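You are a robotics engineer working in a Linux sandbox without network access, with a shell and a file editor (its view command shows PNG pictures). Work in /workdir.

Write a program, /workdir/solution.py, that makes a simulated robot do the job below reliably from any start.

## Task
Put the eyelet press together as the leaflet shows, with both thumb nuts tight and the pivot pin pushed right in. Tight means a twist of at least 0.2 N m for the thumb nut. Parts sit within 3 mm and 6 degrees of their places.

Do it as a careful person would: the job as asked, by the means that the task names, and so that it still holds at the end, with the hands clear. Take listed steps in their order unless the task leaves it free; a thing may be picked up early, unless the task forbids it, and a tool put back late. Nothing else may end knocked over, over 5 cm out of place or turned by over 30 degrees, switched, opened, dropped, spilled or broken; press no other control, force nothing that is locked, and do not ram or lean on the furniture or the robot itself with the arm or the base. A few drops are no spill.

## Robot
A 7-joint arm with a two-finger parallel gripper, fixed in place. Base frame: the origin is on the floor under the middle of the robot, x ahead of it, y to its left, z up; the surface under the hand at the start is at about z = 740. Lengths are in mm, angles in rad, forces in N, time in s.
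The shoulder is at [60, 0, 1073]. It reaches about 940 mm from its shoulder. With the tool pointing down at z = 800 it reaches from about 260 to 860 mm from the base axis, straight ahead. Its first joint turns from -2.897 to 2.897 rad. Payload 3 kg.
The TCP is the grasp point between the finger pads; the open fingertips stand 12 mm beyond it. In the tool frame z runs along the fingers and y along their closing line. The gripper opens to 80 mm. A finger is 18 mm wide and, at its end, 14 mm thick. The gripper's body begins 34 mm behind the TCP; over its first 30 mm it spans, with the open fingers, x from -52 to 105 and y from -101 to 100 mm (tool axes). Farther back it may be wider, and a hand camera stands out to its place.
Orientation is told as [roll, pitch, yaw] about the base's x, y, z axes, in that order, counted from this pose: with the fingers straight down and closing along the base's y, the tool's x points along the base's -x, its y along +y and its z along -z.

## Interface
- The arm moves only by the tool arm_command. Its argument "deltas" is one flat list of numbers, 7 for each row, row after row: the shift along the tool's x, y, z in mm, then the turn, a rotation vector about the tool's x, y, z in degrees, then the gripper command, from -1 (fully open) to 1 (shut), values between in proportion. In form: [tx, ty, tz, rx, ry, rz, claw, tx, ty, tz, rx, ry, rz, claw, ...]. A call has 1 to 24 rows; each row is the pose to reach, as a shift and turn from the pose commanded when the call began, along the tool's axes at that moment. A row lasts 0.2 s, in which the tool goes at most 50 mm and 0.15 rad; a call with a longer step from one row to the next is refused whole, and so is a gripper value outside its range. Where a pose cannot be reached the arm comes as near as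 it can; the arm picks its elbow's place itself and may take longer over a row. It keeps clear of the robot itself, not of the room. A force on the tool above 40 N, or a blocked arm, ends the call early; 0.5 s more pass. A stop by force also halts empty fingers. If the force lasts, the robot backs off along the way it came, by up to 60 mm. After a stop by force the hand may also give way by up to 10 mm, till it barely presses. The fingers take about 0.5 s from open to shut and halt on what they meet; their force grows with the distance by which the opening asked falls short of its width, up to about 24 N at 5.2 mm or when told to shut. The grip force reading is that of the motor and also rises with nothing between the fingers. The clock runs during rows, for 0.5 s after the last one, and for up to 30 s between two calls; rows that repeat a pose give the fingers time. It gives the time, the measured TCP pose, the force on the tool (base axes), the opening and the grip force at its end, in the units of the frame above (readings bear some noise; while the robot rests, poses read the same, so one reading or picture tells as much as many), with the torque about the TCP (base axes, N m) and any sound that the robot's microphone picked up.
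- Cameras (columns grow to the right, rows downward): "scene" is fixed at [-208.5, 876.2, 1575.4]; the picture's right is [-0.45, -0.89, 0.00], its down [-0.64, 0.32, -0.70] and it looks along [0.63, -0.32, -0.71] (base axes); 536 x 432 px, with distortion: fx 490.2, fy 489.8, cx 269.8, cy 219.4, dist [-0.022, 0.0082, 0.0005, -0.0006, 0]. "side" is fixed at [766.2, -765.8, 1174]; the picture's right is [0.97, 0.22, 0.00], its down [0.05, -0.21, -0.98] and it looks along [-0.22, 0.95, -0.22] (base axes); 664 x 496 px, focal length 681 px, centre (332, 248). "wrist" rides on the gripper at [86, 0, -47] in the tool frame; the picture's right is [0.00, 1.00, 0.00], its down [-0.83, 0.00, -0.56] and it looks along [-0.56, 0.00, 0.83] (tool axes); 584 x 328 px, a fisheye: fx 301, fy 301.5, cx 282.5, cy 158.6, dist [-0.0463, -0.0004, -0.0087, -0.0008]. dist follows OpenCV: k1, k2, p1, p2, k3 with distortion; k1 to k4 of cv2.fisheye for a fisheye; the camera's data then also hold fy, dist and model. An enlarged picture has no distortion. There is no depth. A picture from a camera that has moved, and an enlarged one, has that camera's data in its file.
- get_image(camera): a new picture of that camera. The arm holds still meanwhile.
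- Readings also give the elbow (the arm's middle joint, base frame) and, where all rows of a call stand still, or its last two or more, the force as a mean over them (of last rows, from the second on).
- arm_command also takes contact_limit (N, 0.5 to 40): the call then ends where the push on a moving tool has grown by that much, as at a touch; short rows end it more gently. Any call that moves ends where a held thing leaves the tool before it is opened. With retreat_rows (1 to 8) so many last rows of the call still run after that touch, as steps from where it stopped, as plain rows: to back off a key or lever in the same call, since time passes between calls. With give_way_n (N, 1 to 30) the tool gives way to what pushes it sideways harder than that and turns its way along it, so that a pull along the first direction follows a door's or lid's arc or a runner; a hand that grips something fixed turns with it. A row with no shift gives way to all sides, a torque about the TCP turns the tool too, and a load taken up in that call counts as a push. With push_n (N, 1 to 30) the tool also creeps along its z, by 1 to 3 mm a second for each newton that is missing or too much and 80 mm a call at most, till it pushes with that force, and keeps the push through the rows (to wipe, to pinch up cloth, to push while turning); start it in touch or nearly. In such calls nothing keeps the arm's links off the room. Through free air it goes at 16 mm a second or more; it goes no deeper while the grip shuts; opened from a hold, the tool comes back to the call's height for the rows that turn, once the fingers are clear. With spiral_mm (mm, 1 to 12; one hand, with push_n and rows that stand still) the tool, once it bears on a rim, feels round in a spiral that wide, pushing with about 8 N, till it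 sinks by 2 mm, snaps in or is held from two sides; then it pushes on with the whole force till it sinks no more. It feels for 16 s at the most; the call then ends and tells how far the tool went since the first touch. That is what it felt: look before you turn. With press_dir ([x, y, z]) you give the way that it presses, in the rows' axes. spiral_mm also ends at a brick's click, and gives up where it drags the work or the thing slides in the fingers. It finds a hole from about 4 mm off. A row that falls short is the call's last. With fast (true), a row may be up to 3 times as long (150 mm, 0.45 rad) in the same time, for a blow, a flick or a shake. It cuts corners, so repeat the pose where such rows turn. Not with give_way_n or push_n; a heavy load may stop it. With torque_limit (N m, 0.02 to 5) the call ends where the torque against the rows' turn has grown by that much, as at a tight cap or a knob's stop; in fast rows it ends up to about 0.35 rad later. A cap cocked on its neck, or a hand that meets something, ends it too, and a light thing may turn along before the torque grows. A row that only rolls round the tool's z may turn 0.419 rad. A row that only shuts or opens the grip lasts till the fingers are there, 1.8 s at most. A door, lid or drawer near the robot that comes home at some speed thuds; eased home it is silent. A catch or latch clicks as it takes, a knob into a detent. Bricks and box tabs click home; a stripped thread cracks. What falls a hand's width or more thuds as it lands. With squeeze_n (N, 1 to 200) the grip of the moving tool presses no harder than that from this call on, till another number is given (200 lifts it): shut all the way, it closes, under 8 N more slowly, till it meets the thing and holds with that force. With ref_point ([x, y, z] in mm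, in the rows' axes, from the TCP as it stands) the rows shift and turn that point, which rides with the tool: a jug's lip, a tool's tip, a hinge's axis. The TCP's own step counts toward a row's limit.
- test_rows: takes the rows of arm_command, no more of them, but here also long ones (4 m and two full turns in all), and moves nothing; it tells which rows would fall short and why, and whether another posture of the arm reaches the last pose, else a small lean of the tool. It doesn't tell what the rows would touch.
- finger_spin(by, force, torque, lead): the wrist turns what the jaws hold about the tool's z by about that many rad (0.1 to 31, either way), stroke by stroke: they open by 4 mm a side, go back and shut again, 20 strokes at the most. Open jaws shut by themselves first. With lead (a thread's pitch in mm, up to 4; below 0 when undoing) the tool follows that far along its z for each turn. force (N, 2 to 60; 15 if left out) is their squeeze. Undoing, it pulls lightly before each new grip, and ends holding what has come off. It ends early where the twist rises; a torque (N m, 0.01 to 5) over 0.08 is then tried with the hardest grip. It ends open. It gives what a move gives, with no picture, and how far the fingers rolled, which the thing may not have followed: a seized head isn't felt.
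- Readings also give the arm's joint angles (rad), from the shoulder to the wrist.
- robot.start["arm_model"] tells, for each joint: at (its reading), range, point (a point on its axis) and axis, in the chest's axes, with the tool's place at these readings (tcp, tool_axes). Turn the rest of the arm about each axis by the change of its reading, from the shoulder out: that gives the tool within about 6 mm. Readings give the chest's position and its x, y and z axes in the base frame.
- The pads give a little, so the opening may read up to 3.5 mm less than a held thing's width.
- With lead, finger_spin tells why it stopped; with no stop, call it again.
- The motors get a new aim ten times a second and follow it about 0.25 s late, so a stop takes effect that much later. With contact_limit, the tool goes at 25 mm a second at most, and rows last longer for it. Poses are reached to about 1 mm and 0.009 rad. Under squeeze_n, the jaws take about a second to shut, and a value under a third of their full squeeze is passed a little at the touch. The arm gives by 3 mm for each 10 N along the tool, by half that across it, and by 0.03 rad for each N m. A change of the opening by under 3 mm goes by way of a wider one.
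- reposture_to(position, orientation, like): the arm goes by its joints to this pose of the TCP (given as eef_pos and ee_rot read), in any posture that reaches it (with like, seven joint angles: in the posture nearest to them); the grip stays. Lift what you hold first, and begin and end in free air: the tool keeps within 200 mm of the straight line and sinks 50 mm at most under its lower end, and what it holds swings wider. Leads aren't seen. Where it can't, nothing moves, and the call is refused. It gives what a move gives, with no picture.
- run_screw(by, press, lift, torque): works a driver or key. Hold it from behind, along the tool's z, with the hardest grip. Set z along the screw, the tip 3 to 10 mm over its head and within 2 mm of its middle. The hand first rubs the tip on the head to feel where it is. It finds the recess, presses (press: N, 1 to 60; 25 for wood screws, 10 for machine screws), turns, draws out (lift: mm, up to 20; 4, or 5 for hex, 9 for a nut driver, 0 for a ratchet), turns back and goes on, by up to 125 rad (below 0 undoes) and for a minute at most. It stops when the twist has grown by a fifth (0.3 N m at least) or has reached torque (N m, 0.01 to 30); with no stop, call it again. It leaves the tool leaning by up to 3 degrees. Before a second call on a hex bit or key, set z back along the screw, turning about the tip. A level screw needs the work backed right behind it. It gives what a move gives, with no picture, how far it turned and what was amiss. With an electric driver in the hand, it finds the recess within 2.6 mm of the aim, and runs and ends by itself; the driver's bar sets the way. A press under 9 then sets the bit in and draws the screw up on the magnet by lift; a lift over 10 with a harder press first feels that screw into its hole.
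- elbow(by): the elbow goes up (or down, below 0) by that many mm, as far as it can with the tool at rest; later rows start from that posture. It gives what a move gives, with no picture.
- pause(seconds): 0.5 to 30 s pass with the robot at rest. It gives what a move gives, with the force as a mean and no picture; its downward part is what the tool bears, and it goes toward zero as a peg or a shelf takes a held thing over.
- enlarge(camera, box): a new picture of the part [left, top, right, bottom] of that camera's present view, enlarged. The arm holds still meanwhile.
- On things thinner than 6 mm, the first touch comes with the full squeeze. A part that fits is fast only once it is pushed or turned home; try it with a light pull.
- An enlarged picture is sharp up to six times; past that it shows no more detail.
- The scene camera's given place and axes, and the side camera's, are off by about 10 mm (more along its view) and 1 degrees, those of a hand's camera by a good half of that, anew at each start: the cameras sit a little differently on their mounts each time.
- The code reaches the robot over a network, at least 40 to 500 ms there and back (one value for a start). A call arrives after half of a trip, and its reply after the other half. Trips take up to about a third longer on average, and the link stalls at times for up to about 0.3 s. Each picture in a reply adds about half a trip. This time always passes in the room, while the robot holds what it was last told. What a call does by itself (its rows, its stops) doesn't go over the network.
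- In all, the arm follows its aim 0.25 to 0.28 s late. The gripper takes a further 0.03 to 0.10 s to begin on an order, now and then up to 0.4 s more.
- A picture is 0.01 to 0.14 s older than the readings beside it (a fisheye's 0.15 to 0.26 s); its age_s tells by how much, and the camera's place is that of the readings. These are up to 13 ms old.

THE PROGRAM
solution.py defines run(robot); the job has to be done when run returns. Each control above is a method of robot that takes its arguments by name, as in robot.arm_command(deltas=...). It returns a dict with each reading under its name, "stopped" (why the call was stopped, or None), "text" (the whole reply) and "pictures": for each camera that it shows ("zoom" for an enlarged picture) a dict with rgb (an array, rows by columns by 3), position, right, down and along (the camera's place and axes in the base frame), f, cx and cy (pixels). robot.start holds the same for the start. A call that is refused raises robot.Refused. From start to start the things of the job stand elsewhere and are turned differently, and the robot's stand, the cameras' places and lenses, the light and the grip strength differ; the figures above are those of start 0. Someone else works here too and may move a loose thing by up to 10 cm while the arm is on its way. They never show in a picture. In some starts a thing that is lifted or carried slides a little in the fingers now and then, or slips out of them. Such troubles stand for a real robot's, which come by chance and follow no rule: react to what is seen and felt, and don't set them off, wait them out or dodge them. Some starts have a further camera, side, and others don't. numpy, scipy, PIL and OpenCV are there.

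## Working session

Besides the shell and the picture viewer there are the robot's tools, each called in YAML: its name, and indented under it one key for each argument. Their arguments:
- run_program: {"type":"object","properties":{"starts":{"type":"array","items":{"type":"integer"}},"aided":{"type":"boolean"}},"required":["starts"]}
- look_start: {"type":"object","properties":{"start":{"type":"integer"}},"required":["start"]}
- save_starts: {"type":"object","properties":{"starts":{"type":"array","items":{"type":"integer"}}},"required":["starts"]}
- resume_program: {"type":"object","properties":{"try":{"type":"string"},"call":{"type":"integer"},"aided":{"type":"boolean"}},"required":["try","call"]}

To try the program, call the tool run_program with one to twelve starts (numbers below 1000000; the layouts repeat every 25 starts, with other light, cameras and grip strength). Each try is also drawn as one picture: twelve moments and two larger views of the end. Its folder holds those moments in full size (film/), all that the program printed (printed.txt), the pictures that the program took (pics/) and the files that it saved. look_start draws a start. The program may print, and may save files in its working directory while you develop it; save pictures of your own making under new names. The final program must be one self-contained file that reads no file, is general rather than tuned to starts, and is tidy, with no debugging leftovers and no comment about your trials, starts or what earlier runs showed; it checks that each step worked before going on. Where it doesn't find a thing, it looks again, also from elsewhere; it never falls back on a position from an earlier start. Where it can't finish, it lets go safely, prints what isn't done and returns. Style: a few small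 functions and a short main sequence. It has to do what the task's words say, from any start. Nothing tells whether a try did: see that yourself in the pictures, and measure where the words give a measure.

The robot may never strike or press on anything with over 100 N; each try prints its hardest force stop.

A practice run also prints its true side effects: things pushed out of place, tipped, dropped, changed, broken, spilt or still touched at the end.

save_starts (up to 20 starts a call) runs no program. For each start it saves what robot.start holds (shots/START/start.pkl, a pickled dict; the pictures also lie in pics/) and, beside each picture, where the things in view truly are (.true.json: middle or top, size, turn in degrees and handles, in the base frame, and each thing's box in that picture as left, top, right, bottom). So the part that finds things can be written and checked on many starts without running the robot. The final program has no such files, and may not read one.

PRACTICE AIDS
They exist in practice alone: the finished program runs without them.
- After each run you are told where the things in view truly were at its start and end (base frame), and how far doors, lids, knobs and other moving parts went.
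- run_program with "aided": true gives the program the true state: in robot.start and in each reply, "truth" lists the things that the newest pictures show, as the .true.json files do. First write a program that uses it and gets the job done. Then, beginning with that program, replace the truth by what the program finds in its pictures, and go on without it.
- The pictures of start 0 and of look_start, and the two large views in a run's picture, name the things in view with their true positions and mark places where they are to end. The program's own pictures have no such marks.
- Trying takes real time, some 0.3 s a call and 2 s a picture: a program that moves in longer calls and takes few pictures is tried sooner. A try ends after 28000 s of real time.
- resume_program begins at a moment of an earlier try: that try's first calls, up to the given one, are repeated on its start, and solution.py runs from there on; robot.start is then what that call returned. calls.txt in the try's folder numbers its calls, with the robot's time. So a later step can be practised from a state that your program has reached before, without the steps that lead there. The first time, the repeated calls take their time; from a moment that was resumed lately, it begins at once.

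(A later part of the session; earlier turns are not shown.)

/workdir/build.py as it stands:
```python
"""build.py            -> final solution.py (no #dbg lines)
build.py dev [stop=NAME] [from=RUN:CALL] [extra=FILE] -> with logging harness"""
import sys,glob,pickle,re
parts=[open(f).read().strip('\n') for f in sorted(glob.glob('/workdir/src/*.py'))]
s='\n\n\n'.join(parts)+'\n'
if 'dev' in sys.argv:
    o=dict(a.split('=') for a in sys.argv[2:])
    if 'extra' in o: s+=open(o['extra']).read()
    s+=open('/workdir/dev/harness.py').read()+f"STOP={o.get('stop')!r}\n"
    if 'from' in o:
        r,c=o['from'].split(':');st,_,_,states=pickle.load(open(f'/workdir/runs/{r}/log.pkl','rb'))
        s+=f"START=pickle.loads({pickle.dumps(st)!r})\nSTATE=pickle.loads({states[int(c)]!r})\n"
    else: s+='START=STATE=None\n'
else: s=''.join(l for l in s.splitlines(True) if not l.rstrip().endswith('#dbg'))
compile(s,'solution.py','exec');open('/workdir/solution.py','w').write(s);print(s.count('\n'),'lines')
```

```bash
cd /workdir && cat src/f_arm.py src/g_plan.py
```

```text
# ---------------------------------------------------------------- the arm

class Trouble(Exception):
    """A step did not work."""


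class Arm:
    """Moves the tool and keeps track of the pose that was commanded."""

    def __init__(self, robot):
        self.robot, self.reading, self.claw, self.bias = robot, robot.start, -1.0, np.eye(4)
        self.aim = self.tool
        model = robot.start["arm_model"]
        self.zero, self.limits = np.array(model["at"]), np.array(model["range"]).T
        self.axes, self.pivots = unit(np.array(model["axis"])), np.array(model["point"])
        self.chest = pose(np.transpose(robot.start["chest axes"]), robot.start["chest position"])
        self.flange = pose(Rotation.from_matrix(np.transpose(model["tool_axes"])).as_matrix(), model["tcp"])
        self.shoulder = apply(self.chest, self.pivots[0])

    @property
    def tool(self):
        axes = Rotation.from_euler("xyz", self.reading["ee_rot"]).as_matrix()
        return pose(axes, self.reading["eef_pos"]) @ DOWN @ self.bias

    @property
    def joints(self):
        return np.array(self.reading["joint angles"])

    @property
    def opening(self):
        return self.reading["grip_width"]

    @property
    def force(self):
        return np.array(self.reading["wrist_force"])

    def forward(self, q):
        """For rows of joint angles: the tool's poses, and each joint's axes and places."""
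        R, p = np.tile(self.chest[:3, :3], (len(q), 1, 1)), np.tile(self.chest[:3, 3], (len(q), 1))
        axes, pivots = [], []
        for axis, pivot, a in zip(self.axes, self.pivots, (q - self.zero).T[:, :, None, None]):
            axes.append(R @ axis)
            pivots.append(R @ pivot + p)
            K = np.cross(np.eye(3), axis)
            R = R @ (np.eye(3) + np.sin(a) * K + (1 - np.cos(a)) * (K @ K))
            p = pivots[-1] - R @ pivot
        T = np.tile(np.eye(4), (len(q), 1, 1))
        T[:, :3, :3], T[:, :3, 3] = R, p
        return T @ self.flange, np.array(axes), np.array(pivots)

    def forearm(self, q):
        """Points along the core of the wrist and the forearm, for rows of joint angles."""
        _, axes, pivots = self.forward(q)
        return np.stack([pivots[5] + share * (pivots[3] - pivots[5]) + side * (1 - share) * axes[5]
                         for share in (0, 0.2, 0.4, 0.6) for side in (-70, 0, 70)], 1)

    def postures(self, tools, like=None):
        """Elbow-up joint angles for each tool pose, well inside the joints' ranges; NaN where there are none."""
        tools = np.array(tools)
        if like is None:
            out = np.arctan2(*(tools[:, :2, 3] - 200 * tools[:, :2, 2] - self.shoulder[:2]).T[::-1])
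            yaw = np.arctan2(-tools[:, 1, 0] - tools[:, 0, 1], tools[:, 1, 1] - tools[:, 0, 0])
            middle = self.limits[:, 6].mean()
            like = np.tile([0, 0.4, 0, 1.7, 0, 0.9, 0], (len(tools), 1))
            like[:, 0], like[:, 6] = out, (out - yaw - middle + np.pi) % (2 * np.pi) - np.pi + middle
        q = np.broadcast_to(like, (len(tools), 7)).copy()
        low, high = self.limits + [[0.1], [-0.1]]
        low[3] = 0.62
        for k in range(40):
            T, axes, pivots = self.forward(q)
            J = np.concatenate([np.cross(axes, T[:, :3, 3] - pivots) / 300, axes], 2).transpose(1, 2, 0)
            twist = Rotation.from_matrix(tools[:, :3, :3] @ T[:, :3, :3].transpose(0, 2, 1)).as_rotvec()
            error = np.c_[(tools[:, :3, 3] - T[:, :3, 3]) / 300, twist]
            ease = np.zeros_like(q)
            ease[:, 2] = -0.4 * q[:, 2] * (k < 28)
            rest = error[..., None] - J @ ease[..., None]
            Jt = J.transpose(0, 2, 1)
            step = ease + (Jt @ np.linalg.solve(J @ Jt + 1e-3 * np.eye(6), rest))[..., 0]
            q = np.clip(q + step / np.maximum(1, norm(step, axis=1, keepdims=True) / 0.5), low, high)
        q[norm(error, axis=1) > 1e-3] = np.nan
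        return q

    def swing(self, T, q):
        """Goes by the joints."""
        orientation = Rotation.from_matrix((T @ DOWN)[:3, :3]).as_euler("xyz")
        self.reading = self.robot.reposture_to(position=T[:3, 3].tolist(), orientation=orientation.tolist(),
                                               like=q.tolist())
        self.note(T)

    def note(self, T):
        short = self.reading["stopped"] or "out of reach" in self.reading["text"]
        self.aim = self.tool if short else T
        return not short

    def rows(self, poses, **options):
        """Runs through the poses; tells whether it got to the last."""
        for k in range(0, len(poses), 24):
            steps = [inv(self.aim) @ T for T in poses[k:k + 24]]
            deltas = [float(v) for D in steps for v in (*D[:3, 3], *np.degrees(rotvec(D)), self.claw)]
            self.reading = self.robot.arm_command(deltas=deltas, **options)
            if not self.note(poses[k:k + 24][-1]):
                return False
        return True

    def line(self, T, step=25.0, rest=0, **options):
        """Goes straight to T, by so many mm a row."""
        D = inv(self.aim) @ T
        n = int(max(norm(D[:3, 3]) / step, norm(rotvec(D)) / 0.1)) + 1
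        return self.rows([between(self.aim, T, (k + 1) / n) for k in range(n)] + [T] * rest, **options)

    def settle(self, T, tip=(0, 0, 0), within=0.3):
        """Corrects the aim till a point that rides with the tool is where it would be at T; gives the aim's lead."""
        for _ in range(6):
            miss = apply(T, tip) - apply(self.tool, tip)
            twist = rotvec(inv(self.tool) @ T)
            note("   settle", miss, np.degrees(twist))  #dbg
            if norm(miss) < within and norm(twist) < 0.012:
                break
            about = shift(*tip) @ nudge([0, 0, 0, *twist * (norm(twist) > 0.008)]) @ inv(shift(*tip))
            self.rows([shift(*0.8 * miss) @ self.aim @ about] * 2)
        return self.aim @ inv(T)

    def grip(self, opening, **options):
        self.claw = 1 - opening / 40
        self.rows([self.aim] * 2, **options)


# ---------------------------------------------------------------- choosing grasps

# Where the middle of the pads may go on each part (they close along y), the width there, and the extra cost.
PINCHES = {
    "die": [(shift(z=z), 20, 0) for z in (19, 24)],
    "gauge": [(shift(x, 0, 4), 34, abs(x + 10) / 15) for x in range(-58, 23, 8)] + [(shift(-67.6, 0, 20), 28, 5)],
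    "column": [(shift(x, 0, 47), 34, abs(x) / 10) for x in range(-30, 31, 10)],
    "head": [(shift(x, 0, 17), 34, abs(x + 7) / 8) for x in range(-7, 29, 7)]
            + [(shift(x, 0, z), 26, abs(x + 7) / 8) for x in (-24, -31) for z in (42, 56)],
    "nut 1": [(shift(z=12), 26, 0)],
    "nut 2": [(shift(z=12), 26, 0)],
    "spring": [(shift(z=z), 23.3, 0) for z in (12, 15)],
    "ram": [(shift(z=z), 26, 0) for z in (7, 10, 13)] + [(shift(z=z), 12, 1) for z in (-16, -32)],
    "lever": [(HANDLE @ shift(z=85) @ turn(Z, a), 20.6, abs(a) / 90) for a in range(-60, 91, 30)],
    "pin": [(shift(z=z), 16, 0) for z in (8, 11, 14)],
}
GAP = 6.0
# Sideways and upward margins (mm), with what it costs to come nearer than that.
FINGER_MARGINS = ((1, 1, np.inf), (3, 1, 3), (5, 1, 1), (8, 2.5, 0.6))
BODY_MARGINS = ((2, 2, np.inf), (5, 5, 3), (10, 10, 1), (20, 20, 0.3))
ARM_MARGINS = ((50, 60, np.inf), (75, 85, 1))


def spins(name):
    """The turns that leave a part looking the same."""
    return np.array([turn(Z, a) for a in range(0, 360, 15 if name in ROUND else 180 if name == "column" else 360)])


def skin(shape, spacing):
    """Points on the edges and just under the faces of a shape."""
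    low, high = shape.middle - shape.half, shape.middle + shape.half
    grid = np.stack(np.meshgrid(*(np.arange(b - 0.5, a, -spacing) for a, b in zip(low, high))), -1).reshape(-1, 3)
    depth = shape.distance(grid)
    return np.r_[shape.corners, shape.points, grid[(depth < 0) & (depth > -spacing)]]


@cache
def hand_points(width):
    """Points on the fingers, as they go from this width to open, and on the rest of the hand."""
    body = skin(hand_shape(width), 8)
    return np.concatenate([skin(hand_shape(w, False), 4) for w in (width, width + 2 * GAP)]), body[body[:, 2] < -33]


@cache
def grasps(name):
    """The tool poses in the part's frame at which it can be held, their widths and their costs."""
    shape, found = SHAPES[name], []
    pad = np.array([(x, 0, z) for x in np.arange(-8.5, 9) for z in np.arange(-5.5, 12) if abs(x) + z < 18])
    for frame, width, cost in PINCHES[name]:
        hand = hand_shape(width + 2 * GAP)
        for lean, flip, back in product(range(0, 360, 10), (0,) if name in ROUND else (0, 180), range(3, 14, 2)):
            G = frame @ turn(Y, lean) @ turn(Z, flip) @ DOWN @ shift(z=-back)
            patch = pad[shape.distance(apply(G, pad + (width / 2 - 0.6) * Y)) < 0]
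            room = hand.distance(apply(inv(G), shape.points[::3])).min()
            if len(patch) > 20 and room > 2.5:
                found.append((G, width, cost + 12 / norm(patch.std(0)) + 2 * (room < 4.5)))
    return tuple(map(np.array, zip(*found)))


class Relief:
    """The heights of the things around a place, one for each square millimetre."""

    def __init__(self, things, table, around, half=420):
        self.corner, self.heights = np.round(around[:2]) - half, np.full((2 * half, 2 * half), table, np.float32)
        for shape, T in things:
            for solid in shape.solids:
                corners = apply(T, solid.corners)[:, :2] - self.corner
                low, high = np.clip([corners.min(0), corners.max(0) + 2], 0, 2 * half).astype(int)
                part = np.s_[low[0]:high[0], low[1]:high[1]]
                top = solid.top(np.moveaxis(np.mgrid[part], 0, -1) + self.corner, T)
                self.heights[part] = np.maximum(self.heights[part], top)

    def crowding(self, points, margins):
        """The cost of each row of points coming down this near to the things."""
        cells = np.clip(points[..., :2] - (self.corner - 0.5).astype(np.float32), 0, len(self.heights) - 1).astype(np.int32)
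        cells, cost = cells[..., 0] * len(self.heights) + cells[..., 1], np.zeros(len(points))
        for aside, above, price in margins:
            disc = cv2.getStructuringElement(cv2.MORPH_ELLIPSE if aside < 15 else cv2.MORPH_RECT, (2 * aside + 1,) * 2)
            cost[(points[..., 2] - cv2.dilate(self.heights, disc).ravel()[cells]).min(1) < above] += price
        return cost


def stance_costs(arm, relief, tools, widths):
    """What it costs to bring the hand down to each of these poses: for crowding and for the arm's posture."""
    cost = np.zeros(len(tools))
    for width in set(widths):
        for points, margins in zip(hand_points(width), (FINGER_MARGINS, BODY_MARGINS)):
            left = np.flatnonzero((widths == width) & np.isfinite(cost))
            for i in (left[k:k + 1000] for k in range(0, len(left), 1000)):
                T = tools[i].astype(np.float32)
                cost[i] += relief.crowding(np.float32(points) @ T[:, :3, :3].transpose(0, 2, 1) + T[:, None, :3, 3], margins)
    i = np.flatnonzero(np.isfinite(cost))
    if len(i):
        q = arm.postures(tools[i])
        cost[i[np.isnan(q[:, 0])]] = np.inf
        q = np.nan_to_num(q)
        spare = np.minimum(q - arm.limits[0], arm.limits[1] - q).min(1)
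        cost[i] += relief.crowding(arm.forearm(q), ARM_MARGINS) + ramp(spare, 0.5, 0) + ramp(q[:, 3], 1.0, 0.6)
    return cost


def ways_to_hold(arm, relief, name, places, wanted, most_lean=62, most_roll=90):
    """For each wanted grasp: its least cost on the part at any of the places, and that place."""
    G, widths, _ = grasps(name)
    tools = places[None] @ G[:, None]
    lean, roll = np.degrees(np.arccos(np.clip(-tools[..., 2, 2], -1, 1))), np.degrees(np.abs(tools[..., 2, 1]))
    g, p = np.nonzero((lean < most_lean) & (roll < most_roll) & wanted[:, None])
    cost = np.full(lean.shape, np.inf)
    cost[g, p] = (lean[g, p] / 35) ** 2 + stance_costs(arm, relief, tools[g, p], widths[g])
    return cost.min(1), places[cost.argmin(1)]
```

```bash
cd /workdir && cat src/h_bench.py src/i_steps.py
```

```text
# ---------------------------------------------------------------- looking at the bench

class Bench:
    """What the robot knows of the things on the table, and how it finds that out."""

    def __init__(self, robot):
        self.robot, self.arm, self.mount, self.table = robot, Arm(robot), MOUNT.copy(), 740.0
        self.poses, self.built, self.held, self.hold = {}, [], None, None
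        self.lens, scene = robot.start["pictures"]["wrist"], robot.start["pictures"]["scene"]
        self.ahead = heading(scene["position"] + scene["along"] * (self.table - scene["position"][2]) / scene["along"][2])

    def things(self, *but):
        return [(SHAPES[name], T) for name, T in self.poses.items() if name not in but]

    def relief(self, around, *but):
        return Relief(self.things(*but), self.table, around[:3, 3])

    def over(self, T):
        """The pose above T at which the hand travels, drawn in a little where T is far out."""
        inward = -30 * ramp(norm(T[:2, 3]), 700, 900) * unit(T[:2, 3])
        return shift(*inward, self.table + TRAVEL_HEIGHT - T[2, 3]) @ T

    def rise(self):
        if self.arm.aim[2, 3] < self.table + TRAVEL_HEIGHT - 15:
            self.arm.line(self.over(self.arm.aim))

    def travel(self, T):
        """Goes to a pose at the travelling height or above it."""
        q = self.arm.postures([T])[0]
        if np.isnan(q[0]):
            raise Trouble("out of reach")
        self.rise()
        self.arm.swing(T, q)

    def picture(self, points=None):
        """A view of the hand camera: enlarged on these points, or else as wide as it is high."""
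        lens, size = self.lens, np.array(self.lens["rgb"].shape[1::-1])
        middle, half = np.array([lens["cx"], lens["cy"]]), size[1] / 2
        if points is not None:
            K = np.array([[lens["f"], 0, lens["cx"]], [0, lens["fy"], lens["cy"]], [0, 0, 1]])
            local = apply(inv(self.arm.tool @ self.mount), points)[None]
            px = cv2.fisheye.projectPoints(local, np.zeros(3), np.zeros(3), K, np.array(lens["dist"]))[0][0].clip(0, size)
            middle, half = (px.min(0) + px.max(0)) / 2, np.clip(np.ptp(px, axis=0).max() / 2 + 14, 28, half)
        middle = np.clip(middle, half, size - half)
        shot = self.robot.enlarge(camera="wrist", box=np.r_[middle - half, middle + half].astype(int).tolist())
        shot = shot["pictures"]["zoom"]
        axes = Rotation.from_matrix(np.c_[shot["right"], shot["down"], shot["along"]]).as_matrix()
        tool = pose(axes, shot["position"]) @ inv(MOUNT)
        self.arm.bias = self.arm.bias @ inv(self.arm.tool) @ tool
        view = View(shot, tool, self.mount, self.arm.opening, wide=points is None)
        view.hand = {"fingers": (hand_shape(self.arm.opening - 4, False), tool)}
        if self.held:
            view.hand[self.held] = SHAPES[self.held], tool @ self.hold
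        return view

    def screened(self, views, name):
        """The views, each knowing what may stand in front of this thing."""
        for view in views:
            view.screens = self.things(name) + [thing for key, thing in view.hand.items() if key != name]
        return views

    def viewpoint(self, spot, yaw, pitch):
        R = turn(Z, heading(spot) + yaw) @ turn(Y, pitch) @ DOWN
        eye, sight = (R @ self.mount)[:3, 3], (R @ self.mount)[:3, 2]
        return shift(*spot - eye + sight * (self.table + TRAVEL_HEIGHT + eye[2] - spot[2]) / sight[2]) @ R

    def look_at(self, name, T, unlike=None, wide=False):
        """Goes to where the thing shows best, from another side than in the view given, and takes a picture."""
        points = apply(T, SHAPES[name].points[::3])
        spot = points.mean(0)
        tools = [self.viewpoint(spot, yaw, pitch) for yaw in range(-120, 121, 20) for pitch in (-10, 5, 20)]

        def merit(tool):
            eye = apply(tool, self.mount[:3, 3])
            apart = 0 if unlike is None else min(angle(eye - spot, unlike.camera[:3, 3] - spot), 45)
            slant = abs(angle(eye - spot, Z) - 29) + abs(angle(tool[:2, 0], -spot[:2]) - 55) / 4
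            return apart / 100 - hidden(points, eye, self.things(name)).mean() - slant / 300

        reached = [tool for tool, q in zip(tools, self.arm.postures(tools)) if np.isfinite(q[0])]
        self.travel(max(reached or tools, key=merit))
        return self.picture(None if wide else points)

    def sweep(self, reach, pitch, azimuths):
        views = []
        for azimuth in azimuths:
            self.travel(turn(Z, self.ahead + azimuth) @ shift(reach, 0, self.table + 360) @ turn(Y, pitch) @ DOWN)
            views.append(self.picture())
        return views

    def identify(self, name, views):
        """Finds a thing in wide views; where that leaves doubt, it looks closely at each likely place."""
        found = [f for f in search(name, self.screened(views, name), self.things(name), self.table) if f[0] > 0.05]
        note("search", name, [(round(s, 2), T[:3, 3].round()) for s, T in found])  #dbg
        if found and name in PINCHES and (found[0][0] < 0.2 or sum(s > 0.65 * found[0][0] for s, _ in found) > 1 or name == "die"):
            closer, close, spot = [], None, np.zeros(3)
            for _, T in found:
                if norm(apply(T, SHAPES[name].middle) - spot) > 15:
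                    close, spot = self.look_at(name, T), apply(T, SHAPES[name].middle)
                closer.append(polish(name, T, self.screened([close], name), self.things(name), self.table))
                show("identify", name, [close], *closer[-1])  #dbg
                if closer[-1][0] > 0.42:
                    break
            found = [f for f in closer if f[0] > SEEN]
        if found:
            self.poses[name] = max(found, key=lambda f: f[0])[1]

    def survey(self):
        """Finds all that is loose, looking from further places while something is missing."""
        self.poses = {name: T for name, T in self.poses.items() if self.built and name in self.built + ["base"]}
        views = []
        for sweep in SWEEPS:
            views += self.sweep(*sweep)
            for name in LANDMARKS:
                if name not in self.poses and name != self.held and (name == "base" or "base" in self.poses):
                    self.identify(name, views)
                    if "base" in self.poses and np.array_equal(self.mount, MOUNT):
                        self.calibrate()
            if len(self.poses) + bool(self.held) == len(SHAPES):
                break
        scene_shot(self, views)  #dbg

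    def calibrate(self):
        base, views = self.poses["base"], []
        for yaw, pitch in ((-80, 5), (0, -10), (80, 5)):
            self.travel(self.viewpoint(apply(base, 45 * Z), yaw, pitch))
            self.arm.rows([self.arm.aim])
            views.append(self.picture(apply(base, SHAPES["base"].corners)))
        fingers = [self.picture(apply(self.arm.tool, [(9, 36 * side, 14), (-9, 56 * side, -10)])) for side in (-1, 1)]
        base = calibrate(self.mount, base, self.screened(views, "base"), [], 12)
        base = calibrate(self.mount, base, views, [], 7)
        self.poses["base"] = calibrate(self.mount, base, views, fingers, 4)
        self.table = self.poses["base"][2, 3]
        note("mount", self.mount[:3, 3] - MOUNT[:3, 3], self.table)  #dbg

    def locate(self, name):
        """Measures a loose part from two sides; gives the views."""
        for again in (False, True):
            if again or name not in self.poses:
                self.survey()
            if name in self.poses:
                views = [self.look_at(name, self.poses[name])]
                views.append(self.look_at(name, self.poses[name], views[0]))
                score, T = polish(name, self.poses[name], self.screened(views, name), self.things(name), self.table)
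                show("locate", name, views, score, T, self.poses[name])  #dbg
                if score > SEEN:
                    self.poses[name] = T
                    return views
        raise Trouble("it is not to be seen")

    def measure_hold(self, view):
        """Measures how the part sits between the fingers."""
        shape, T = SHAPES[self.held], view.tool @ self.hold
        starts = [shift(z=-slide) @ view.tool @ turn(Y, a) @ self.hold for slide in (0, 4) for a in (0, -6, 6)]
        T1, score = max((fit(shape, U, self.screened([view], self.held), [1, 0.3, 1, 1, 4, 2], 3, view.tool) for U in starts),
                       key=lambda f: f[1])
        show("hold", self.held, [view], score, T1, T, view.tool)  #dbg
        self.hold = inv(view.tool) @ T1

    def measure_press(self, anchor, view):
        """Measures where the base or the head stands; what is built goes along with the base."""
        was = self.poses[anchor]
        T, score = fit(SHAPES[anchor], was, self.screened([view], anchor), FLAT, 4)
        show("press", anchor, [view], score, T, was, was)  #dbg
        for name in [anchor] + self.built * (anchor == "base"):
            self.poses[name] = T @ inv(was) @ self.poses[name]


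TRAVEL_HEIGHT, SEEN = 290, 0.17
SWEEPS = ((660, 22, (-38, -19, 0, 19, 38)), (560, 22, (56, 28, 0, -28, -56)), (730, 15, (-28, -9, 9, 28)))

# ---------------------------------------------------------------- the steps

# In the leaflet's order: what each part goes on, its pose there, and how far it slides in along its own z.
SEATS = {
    "die": ("base", shift(BOSS, 0, 21.7), 12.1),
    "gauge": ("base", shift(32.5, 0, 17), STUD_TOP - 17),
    "column": ("base", shift(59, 0, 23), STUD_TOP - 23),
    "head": ("base", shift(9, 0, 78), STUD_TOP - 78),
    "nut 1": ("base", shift(STUDS[0], 0, 103.8), STUD_TOP - 103.8),
    "nut 2": ("base", shift(STUDS[1], 0, 103.8), STUD_TOP - 103.8),
    "spring": ("head", shift(-74.5, 0, 25.8), 4.2),
    "ram": ("head", shift(-74.5, 0, 47.6), 65),
    "lever": ("head", shift(PIVOT[0], 0, PIVOT[1] - 13.2), 24.7),
    "pin": ("head", shift(PIVOT[0], -13, PIVOT[1]) @ turn(X, 90), 30.1),
}


def seat(bench, name):
    return bench.poses[SEATS[name][0]] @ SEATS[name][1]


def levelled(name, T):
    """A round part that lies, turned about its own axis till its y is level."""
    if name not in ROUND or abs(T[2, 2]) > 0.9:
        return T
    y = unit(np.cross(Z, T[:3, 2]))
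    return pose(np.c_[np.cross(y, T[:3, 2]), y, T[:3, 2]], T[:3, 3])


def plan(bench, name, goals, most_lean=62):
    """The cheapest (cost, grasp, width, pose at the pick, pose at the goal)."""
    G, widths, cost = grasps(name)
    T = levelled(name, bench.poses[name])
    taking, starts = ways_to_hold(bench.arm, bench.relief(T, name), name, T @ spins(name), cost < np.inf, most_roll=22)
    giving, ends = ways_to_hold(bench.arm, bench.relief(goals[0], name), name, goals, taking < np.inf, most_lean)
    k = np.argmin(cost + taking + giving)
    note("plan", name, "cost", cost[k], taking[k], giving[k], "at", G[k][:3, 3], "z", G[k][:3, 2], "x", G[k][:3, 0])  #dbg
    return (cost + taking + giving)[k], G[k], widths[k], starts[k], ends[k]


def take(bench, name, views, grasp, width):
    """Picks the part up, after a last look from just above it."""
    arm = bench.arm
    tool = bench.poses[name] @ grasp
    bench.travel(bench.over(tool))
    arm.claw = 1 - min(width + 30, 80) / 40
    arm.line(shift(z=70) @ tool, rest=1)
    view = bench.picture(apply(bench.poses[name], SHAPES[name].corners))
    score, T = refine(name, bench.poses[name], bench.screened([view], name), 3, bench.things(name), bench.table)
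    show("last", name, [view], score, T, bench.poses[name])  #dbg
    if score < SEEN:
        raise Trouble("it is no longer where it was")
    score, T = refine(name, T, bench.screened(views + [view], name), 2, bench.things(name), bench.table)
    tool = T @ grasp
    arm.grip(width + 2 * GAP)
    arm.line(shift(z=22) @ tool, 12, contact_limit=8)
    lead = arm.settle(shift(z=22) @ tool, within=0.5)
    free = arm.force
    arm.line(lead @ tool, 3, contact_limit=4)
    note("  down", (inv(tool) @ arm.tool)[:3, 3], arm.force - free, arm.reading["stopped"])  #dbg
    arm.grip(0)
    arm.rows([arm.aim] * 2)
    note("  shut", width, arm.opening, arm.reading["finger_force"], arm.force - free)  #dbg
    bench.held, bench.hold = name, inv(arm.tool) @ T
    del bench.poses[name]
    arm.line(shift(z=40) @ arm.aim, 5, rest=2)
    note("  lifted", arm.opening, arm.force - free, arm.reading["wrist_torque"])  #dbg
    if abs(arm.opening - width) > 5:
        raise Trouble("it is not in the fingers")


def look_at_held(bench, *also):
    part = apply(bench.arm.tool @ bench.hold, SHAPES[bench.held].corners)
    view = bench.picture(np.concatenate([part, *also]))
    bench.measure_hold(view)
    return view


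def bring(bench, name, spin):
    """Carries the part to just before its seat, and lines it up by sight."""
    arm, (anchor, _, length) = bench.arm, SEATS[name]

    def tool(back):
        return seat(bench, name) @ spin @ shift(z=back) @ inv(bench.hold)

    bench.travel(bench.over(tool(length + 12)))
    arm.line(tool(length + 12), 20, rest=1)
    look_at_held(bench)
    bench.measure_press(anchor, bench.picture(apply(bench.poses[anchor], SHAPES[anchor].corners)))
    arm.line(tool(length + 2), 4, rest=1, contact_limit=4)
    lead = arm.settle(tool(length + 2), apply(bench.hold, (0, 0, SHAPES[name].corners[:, 2].min())), 0.25)
    return lead


def height(bench, name):
    """How far the held part is from its seat."""
    return (inv(seat(bench, name)) @ bench.arm.tool @ bench.hold)[2, 3]


def push(bench, name, back, step, force):
    arm, free = bench.arm, bench.arm.force
    arm.line(shift(*seat(bench, name)[:3, 2] * (back - height(bench, name))) @ arm.aim, step, contact_limit=force)
    note("  push", back, (inv(seat(bench, name)) @ arm.tool @ bench.hold)[:3, 3], (arm.force - free) @ seat(bench, name)[:3, :3], arm.reading["stopped"])  #dbg
    return height(bench, name)


def insert(bench, name):
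    length = SEATS[name][2]
    if push(bench, name, max(length - 6, -1.5), 0.7, 4) > max(length - 4, 1):
        note("  STUCK")  #dbg
    if length > 12:
        push(bench, name, 4, 3, 8)
        push(bench, name, -2, 0.7, 5)


def screw(bench, name):
    arm = bench.arm
    push(bench, name, SEATS[name][2] - 6, 0.7, 4)
    for _ in range(6):
        arm.reading = bench.robot.finger_spin(by=31, force=15, torque=0.3, lead=PITCH)
        arm.aim = arm.tool
        note("  spin", height(bench, name), arm.reading["text"])  #dbg
        if arm.reading["stopped"] or height(bench, name) < 1:
            break


def let_go(bench, width):
    arm = bench.arm
    bench.poses[bench.held], bench.held = arm.tool @ bench.hold, None
    arm.grip(width + 2 * GAP)
    arm.line(shift(z=35) @ arm.aim, 7)


def fit_part(bench, name):
    views = bench.locate(name)
    goals = seat(bench, name) @ shift(z=6 * (name == "column")) @ spins(name)
    cost, grasp, width, bench.poses[name], goal = plan(bench, name, goals, 3 if "nut" in name else 90)
    if cost == np.inf:
        raise Trouble("there is no way to hold it")
    spin = pose((inv(seat(bench, name)) @ goal)[:3, :3])
    take(bench, name, views, grasp, width)
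    bring(bench, name, spin)
    (screw if "nut" in name else insert)(bench, name)
    let_go(bench, width)
    bench.arm.claw = -1
    bench.poses[name] = seat(bench, name)
    view = bench.look_at(name, bench.poses[name])
    T, score = fit(SHAPES[name], bench.poses[name], bench.screened([view], name), [0.3, 0.3, 3, 1, 1, 1], 4, bench.poses[name])
    show("seated", name, [view], score, T, bench.poses[name], bench.poses[name])  #dbg
    bench.built.append(name)


def run(robot):
    bench = Bench(robot)
    for name in SEATS:
        checkpoint(bench, name)  #dbg
        if name not in bench.built:
            fit_part(bench, name)
```

```bash
cd /workdir && export OMP_NUM_THREADS=1 && python build.py dev && cat dev/data.py dev/t8.py dev/t5.py dev/r5.sh mont.py
```

```text
1168 lines
import pickle,sys,glob,time
for f in sorted(glob.glob('/workdir/src/*.py')): exec(compile(open(f).read(),f,'exec'))
note=show=scene_shot=checkpoint=lambda *a:None
sys.path.insert(0,'/workdir')
from mont import mont
np.set_printoptions(precision=2,suppress=True,linewidth=170)
def logfile(s): return [f for f in sorted(glob.glob(f'/workdir/runs/0[01][019]_start{s}/log.pkl'))][-1]
def cam_pose(p): return pose(Rotation.from_matrix(np.c_[p['right'],p['down'],p['along']]).as_matrix(),p['position'])
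def load(fn,mount):
    st,log=pickle.load(open(fn,'rb'));V={};r=st;tr={}
    for i,l in enumerate(log):
        if 'eef_pos' in l[2]: r=l[2]
        for t in l[2].get('truth') or []:
            tr[t['name'] if t['name']!='thumb nut' else t['name']+str(round(t['centre'][0]/10))+str(round(t['centre'][1]/10))]=t
        if l[0]=='enlarge' and l[1]['camera']=='wrist':
            p=l[2]['pictures']['zoom']
            V.setdefault(l[4],[]).append(View(p,cam_pose(p)@inv(MOUNT),mount,r['grip_width'],l[4]=='survey'))
    return st,V,tr
def draw(im,v,shape,T,col=(255,0,255),r=10):
    i,l,px,ac=v.edges(shape,T)
    for p in px: cv2.circle(im,tuple((p*16).astype(int)),r,col,-1,cv2.LINE_AA,4)
    return im
def overlay(v,shape,T,crop=False,dots=True):
    im=v.rgb[...,::-1].copy()
    if not crop: return draw(im,v,shape,T)
    i,l,px,ac=v.edges(shape,T);al=v.project(apply(T,shape.corners))
    al=np.clip(al,0,v.size)
    c=(al.min(0)+al.max(0))/2;h=(al.max(0)-al.min(0)).max()/2+15;s=crop/(2*h)
    im=cv2.warpAffine(im,np.array([[s,0,crop/2-s*c[0]],[0,s,crop/2-s*c[1]]]),(crop,crop),flags=cv2.INTER_CUBIC)
    for p in px[:len(px)*dots]: cv2.circle(im,tuple((((p-c)*s+crop/2)*16).astype(int)),10,(255,0,255),-1,cv2.LINE_AA,4)
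    return im
exec(open('/workdir/dev/data.py').read())
import types
FO={**pickle.load(open('/workdir/dev/found0.pkl','rb')),**pickle.load(open('/workdir/dev/found13.pkl','rb'))}
if len(sys.argv)>2: note=lambda *a:print(*[round(float(x),1) if isinstance(x,float) else x for x in a])
for s in eval(sys.argv[1]):
    st=pickle.load(open(f'/workdir/shots/{s}/start.pkl','rb'));b=Bench(types.SimpleNamespace(start=st));b.poses=dict(FO[s]);b.table=b.poses['base'][2,3];line='';t0=time.time()
    for n in SEATS:
        goals=seat(b,n)@shift(z=6*(n=='column'))@spins(n)
        c,G,w,A,B=plan(b,n,goals,3 if 'nut' in n else 90);b.poses[n]=seat(b,n)
        line+=f" {n[:3]} {c:.1f}({angle((A@G)[:3,2],-Z):.0f},{angle((B@G)[:3,2],-Z):.0f})" if c<1e9 else f' {n.upper()}-NONE'
    print(s,line,round(time.time()-t0),flush=True)
exec(open('/workdir/dev/data.py').read())
from tl2 import truth
M=pickle.load(open('/workdir/dev/mounts.pkl','rb'));ims=[];labs=[]
TN={'base':'press base','head':'press head','column':'column block','gauge':'edge gauge','lever':'press lever','ram':'press ram','pin':'pivot pin','die':'lower die','spring':'return spring','narrow tray':'narrow cream tray','wide tray':'wide cream tray','nut 1':'thumb nut','nut 2':'thumb nut'}
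OUT={}
for s in eval(sys.argv[1]):
    st,V,tr=load(logfile(s),M[s][0]);views=V['survey'];table=M[s][1][2,3];P={};line='';t0=time.time();F=hand_shape(80,False)
    for n in LANDMARKS:
        for v in views: v.screens=[(F,v.tool)]+[(SHAPES[k],T) for k,T in P.items()]
        t1=time.time();f=search(n,views,[(SHAPES[k],T) for k,T in P.items()],table);P[n]=f[0][1]
        def err(T):
            c=[t for t in tr.values() if t['name']==TN.get(n)]
            if not c: return 0
            e=min(norm(apply(T,SHAPES[n].middle)-t['centre']) for t in c)
            if n in('base','head','gauge','lever','narrow tray','wide tray'): e+=abs((heading(T[:3,0])-c[0]['yaw']+180)%360-180)/2
            return e
        es=[err(T) for _,T in f];good=[x[0] for x,e in zip(f,es) if e<7];bad=[x[0] for x,e in zip(f,es) if e>=7]
        line+=f" {n[:2]+n[-1]}{'' if es[0]<7 else '!!%.0f'%es[0]} {100*max(good,default=0):.0f}/{100*max(bad,default=0):.0f}"
        if es[0]>=7:
            T=f[0][1];v=min(views,key=lambda v:abs(v.project(T[:3,3])[0]-292));ims.append(overlay(v,SHAPES[n],T,crop=240));labs.append(f'{s} {n} {es[0]:.0f} z{T[2,3]-table:.0f}')
        if es[0]>=7 and good: P[n]=f[[e<7 for e in es].index(True)][1]
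    print(s,line,round(time.time()-t0),flush=True);OUT[s]=P
if ims: mont(ims,8,f'/workdir/{sys.argv[2]}.png',1,labs)
pickle.dump(OUT,open(f'/workdir/dev/found{min(OUT)}.pkl','wb'))
export OMP_NUM_THREADS=1 OPENBLAS_NUM_THREADS=1; cd /workdir; rm -f m2.png m3.png
python dev/t5.py "range(13,25)" m2 > /tmp/b.txt 2>&1 &
python dev/t5.py "range(13)" m3 > /tmp/a.txt 2>&1; wait; cat /tmp/a.txt /tmp/b.txt; python mont.py m.png 1 1 $(ls m3.png m2.png)
import sys,cv2,numpy as np
def mont(ims,cols,out,scale=1,labels=None):
    ims=[cv2.imread(i) if isinstance(i,str) else i for i in ims]
    ims=[cv2.resize(i,None,fx=scale,fy=scale,interpolation=cv2.INTER_AREA if scale<1 else cv2.INTER_CUBIC) for i in ims]
    h=max(i.shape[0] for i in ims);w=max(i.shape[1] for i in ims)
    rows=(len(ims)+cols-1)//cols
    M=np.zeros((rows*h,cols*w,3),np.uint8)
    for k,i in enumerate(ims):
        r,c=divmod(k,cols);M[r*h:r*h+i.shape[0],c*w:c*w+i.shape[1]]=i
        if labels: cv2.putText(M,str(labels[k]),(c*w+4,r*h+16),0,0.5,(0,255,255),1)
    cv2.imwrite(out,M)
if __name__=='__main__':
    mont(sys.argv[4:],int(sys.argv[2]),sys.argv[1],float(sys.argv[3]),[a.split('/')[-1] for a in sys.argv[4:]])
```

look_start:
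  start: 3

```text
time_s: 0.0
eef_pos: [377.7, -64.1, 1056.3]
ee_rot: [0.0, 0.0, 0.0]
wrist_force: [-0.8, 0.1, 0.6]
wrist_torque: [-0.01, 0.01, -0.02]
grip_width: 80.0
finger_force: 0.1
joint angles: [-0.04, -0.714, -0.15, 2.754, -0.11, 1.098, -0.105]
elbow: [-86.2, -8.8, 1365.8]
chest position: [-0.1, 0.1, 1073.1]
chest axes: [[1.0, 0.0, 0.0], [0.0, 1.0, 0.0], [0.0, 0.0, 1.0]]
pictures: runs/012_start3/pics/000_scene.png, runs/012_start3/pics/000_wrist.png, runs/012_start3/pics/000_side.png
```

run_program:
  starts: [3,7,14,12]
  aided: true

```text
start 3: the program ran to its end; ended at 963 s after 377 calls; force stops 0; side effects: none; picture: runs/013_start3/film.png
truly, at the start (base frame, mm): press base middle [594.0, 50.0, 801.0], turned 97.0 degrees; lower die middle [532.0, -222.0, 754.0], turned -25.0 degrees; edge gauge middle [504.0, 373.0, 765.0], turned 10.0 degrees; column block middle [824.0, 35.0, 767.0], turned 14.0 degrees; press head middle [662.0, 323.0, 780.0], turned -91.0 degrees; return spring middle [611.0, -274.0, 755.0], turned 18.0 degrees; press ram middle [678.0, -9.0, 749.0], turned 133.0 degrees; press lever middle [741.0, -227.0, 809.0], turned -91.0 degrees; pivot pin middle [668.0, -227.0, 752.0], turned -91.0 degrees; thumb nut middle [613.0, -203.0, 752.0], turned 93.0 degrees; thumb nut middle [503.0, -346.0, 748.0], turned 103.0 degrees; narrow cream tray middle [667.0, -192.0, 762.0], turned -91.0 degrees
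truly, at the end (base frame, mm): press base middle [623.0, 58.0, 801.0], turned 128.0 degrees; lower die middle [663.0, 7.0, 776.0], turned 104.0 degrees; edge gauge middle [603.0, 85.0, 775.0], turned 128.0 degrees; column block middle [586.0, 105.0, 791.0], turned 128.0 degrees; press head middle [618.0, 65.0, 855.0], turned 128.0 degrees; return spring middle [491.0, -6.0, 752.0], turned 113.0 degrees; press ram middle [538.0, -18.0, 749.0], turned -139.0 degrees; press lever middle [490.0, 91.0, 749.0], turned 23.0 degrees; pivot pin middle [668.0, -227.0, 752.0], turned -91.0 degrees; thumb nut middle [604.0, 83.0, 854.0], turned -166.0 degrees; thumb nut middle [646.0, 353.0, 755.0], turned -19.0 degrees; narrow cream tray middle [667.0, -192.0, 762.0], turned -91.0 degrees

start 7: the program ran to its end; ended at 906 s after 352 calls; force stops 2, the hardest at 40 N; side effects: none; picture: runs/013_start7/film.png
truly, at the start (base frame, mm): press base middle [608.0, 108.0, 801.0], turned 71.0 degrees; lower die middle [655.0, -53.0, 758.0], turned 80.0 degrees; edge gauge middle [528.0, 463.0, 766.0], turned 122.0 degrees; column block middle [748.0, 192.0, 767.0], turned 68.0 degrees; press head middle [713.0, 369.0, 780.0], turned -111.0 degrees; return spring middle [746.0, -13.0, 751.0], turned 130.0 degrees; press ram middle [679.0, -258.0, 754.0], turned -150.0 degrees; press lever middle [738.0, -169.0, 809.0], turned -90.0 degrees; pivot pin middle [665.0, -171.0, 752.0], turned -90.0 degrees; thumb nut middle [506.0, -100.0, 748.0], turned -123.0 degrees; thumb nut middle [617.0, -212.0, 752.0], turned -114.0 degrees
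truly, at the end (base frame, mm): press base middle [616.0, 89.0, 801.0], turned 93.0 degrees; lower die middle [620.0, 24.0, 775.0], turned 173.0 degrees; edge gauge middle [614.0, 122.0, 775.0], turned 93.0 degrees; column block middle [612.0, 148.0, 791.0], turned 93.0 degrees; press head middle [616.0, 98.0, 855.0], turned 94.0 degrees; return spring middle [587.0, 0.0, 770.0], turned 3.0 degrees; press ram middle [587.0, -14.0, 766.0], turned -162.0 degrees; press lever middle [493.0, 8.0, 771.0], turned 75.0 degrees; pivot pin middle [665.0, -171.0, 752.0], turned -90.0 degrees; thumb nut middle [614.0, 120.0, 853.0], turned 135.0 degrees; thumb nut middle [645.0, 184.0, 766.0], turned -23.0 degrees; narrow cream tray middle [663.0, -135.0, 762.0], turned -90.0 degrees; red tape gun middle [580.0, -284.0, 589.0], turned -90.0 degrees

start 14: the program ran to its end; ended at 152 s after 76 calls; force stops 0; side effects: none; picture: runs/013_start14/film.png
truly, at the start (base frame, mm): press base middle [461.0, 427.0, 801.0], turned 54.0 degrees; lower die middle [625.0, 202.0, 754.0], turned -101.0 degrees; edge gauge middle [609.0, 567.0, 757.0], turned 80.0 degrees; column block middle [422.0, 650.0, 771.0], turned -62.0 degrees; press head middle [331.0, 657.0, 780.0], turned -54.0 degrees; return spring middle [528.0, 344.0, 751.0], turned -157.0 degrees; press ram middle [686.0, 85.0, 749.0], turned 77.0 degrees; press lever middle [783.0, 331.0, 809.0], turned -45.0 degrees; pivot pin middle [732.0, 279.0, 752.0], turned -45.0 degrees; thumb nut middle [623.0, 320.0, 752.0], turned -48.0 degrees; thumb nut middle [720.0, 201.0, 752.0], turned -168.0 degrees; wide cream tray middle [331.0, 657.0, 746.0], turned -54.0 degrees; narrow cream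 tray middle [706.0, 303.0, 762.0], turned -45.0 degrees
truly, at the end (base frame, mm): press base middle [461.0, 427.0, 801.0], turned 54.0 degrees; lower die middle [423.0, 373.0, 775.0], turned -41.0 degrees; edge gauge middle [609.0, 567.0, 757.0], turned 80.0 degrees; column block middle [422.0, 650.0, 771.0], turned -62.0 degrees; press head middle [331.0, 657.0, 780.0], turned -54.0 degrees; return spring middle [528.0, 344.0, 751.0], turned -157.0 degrees; press ram middle [686.0, 85.0, 749.0], turned 77.0 degrees; press lever middle [783.0, 331.0, 809.0], turned -45.0 degrees; pivot pin middle [732.0, 279.0, 752.0], turned -45.0 degrees; thumb nut middle [623.0, 320.0, 752.0], turned -48.0 degrees; thumb nut middle [720.0, 201.0, 752.0], turned -168.0 degrees; narrow cream tray middle [706.0, 303.0, 762.0], turned -45.0 degrees

start 12: the program ran to its end; ended at 956 s after 387 calls; force stops 0; side effects: none; picture: runs/013_start12/film.png
truly, at the start (base frame, mm): press base middle [646.0, 60.0, 801.0], turned -92.0 degrees; lower die middle [735.0, 37.0, 754.0], turned -179.0 degrees; edge gauge middle [554.0, 429.0, 769.0], turned 124.0 degrees; column block middle [535.0, 64.0, 767.0], turned 163.0 degrees; press head middle [673.0, 300.0, 780.0], turned 87.0 degrees; return spring middle [477.0, -304.0, 751.0], turned 125.0 degrees; press ram middle [400.0, -168.0, 750.0], turned -49.0 degrees; press lever middle [738.0, -219.0, 809.0], turned -90.0 degrees; pivot pin middle [665.0, -221.0, 752.0], turned -90.0 degrees; thumb nut middle [478.0, -158.0, 748.0], turned -11.0 degrees; thumb nut middle [561.0, -198.0, 752.0], turned 137.0 degrees; wide cream tray middle [663.0, 315.0, 746.0], turned -90.0 degrees; narrow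 cream tray middle [663.0, -185.0, 762.0], turned -90.0 degrees
truly, at the end (base frame, mm): press base middle [650.0, 60.0, 801.0], turned -92.0 degrees; lower die middle [653.0, 125.0, 775.0], turned -51.0 degrees; edge gauge middle [649.0, 27.0, 775.0], turned -92.0 degrees; column block middle [649.0, 1.0, 791.0], turned -92.0 degrees; press head middle [650.0, 51.0, 855.0], turned -92.0 degrees; return spring middle [652.0, 125.0, 856.0], turned -144.0 degrees; press ram middle [634.0, 313.0, 754.0], turned -115.0 degrees; press lever middle [651.0, 14.0, 896.0], turned -93.0 degrees; pivot pin middle [447.0, 96.0, 748.0], turned -92.0 degrees; thumb nut middle [569.0, -47.0, 751.0], turned 67.0 degrees; thumb nut middle [649.0, 28.0, 853.0], turned -3.0 degrees; narrow cream tray middle [663.0, -185.0, 762.0], turned -90.0 degrees; wide cream tray middle [663.0, 315.0, 746.0], turned -90.0 degrees
```

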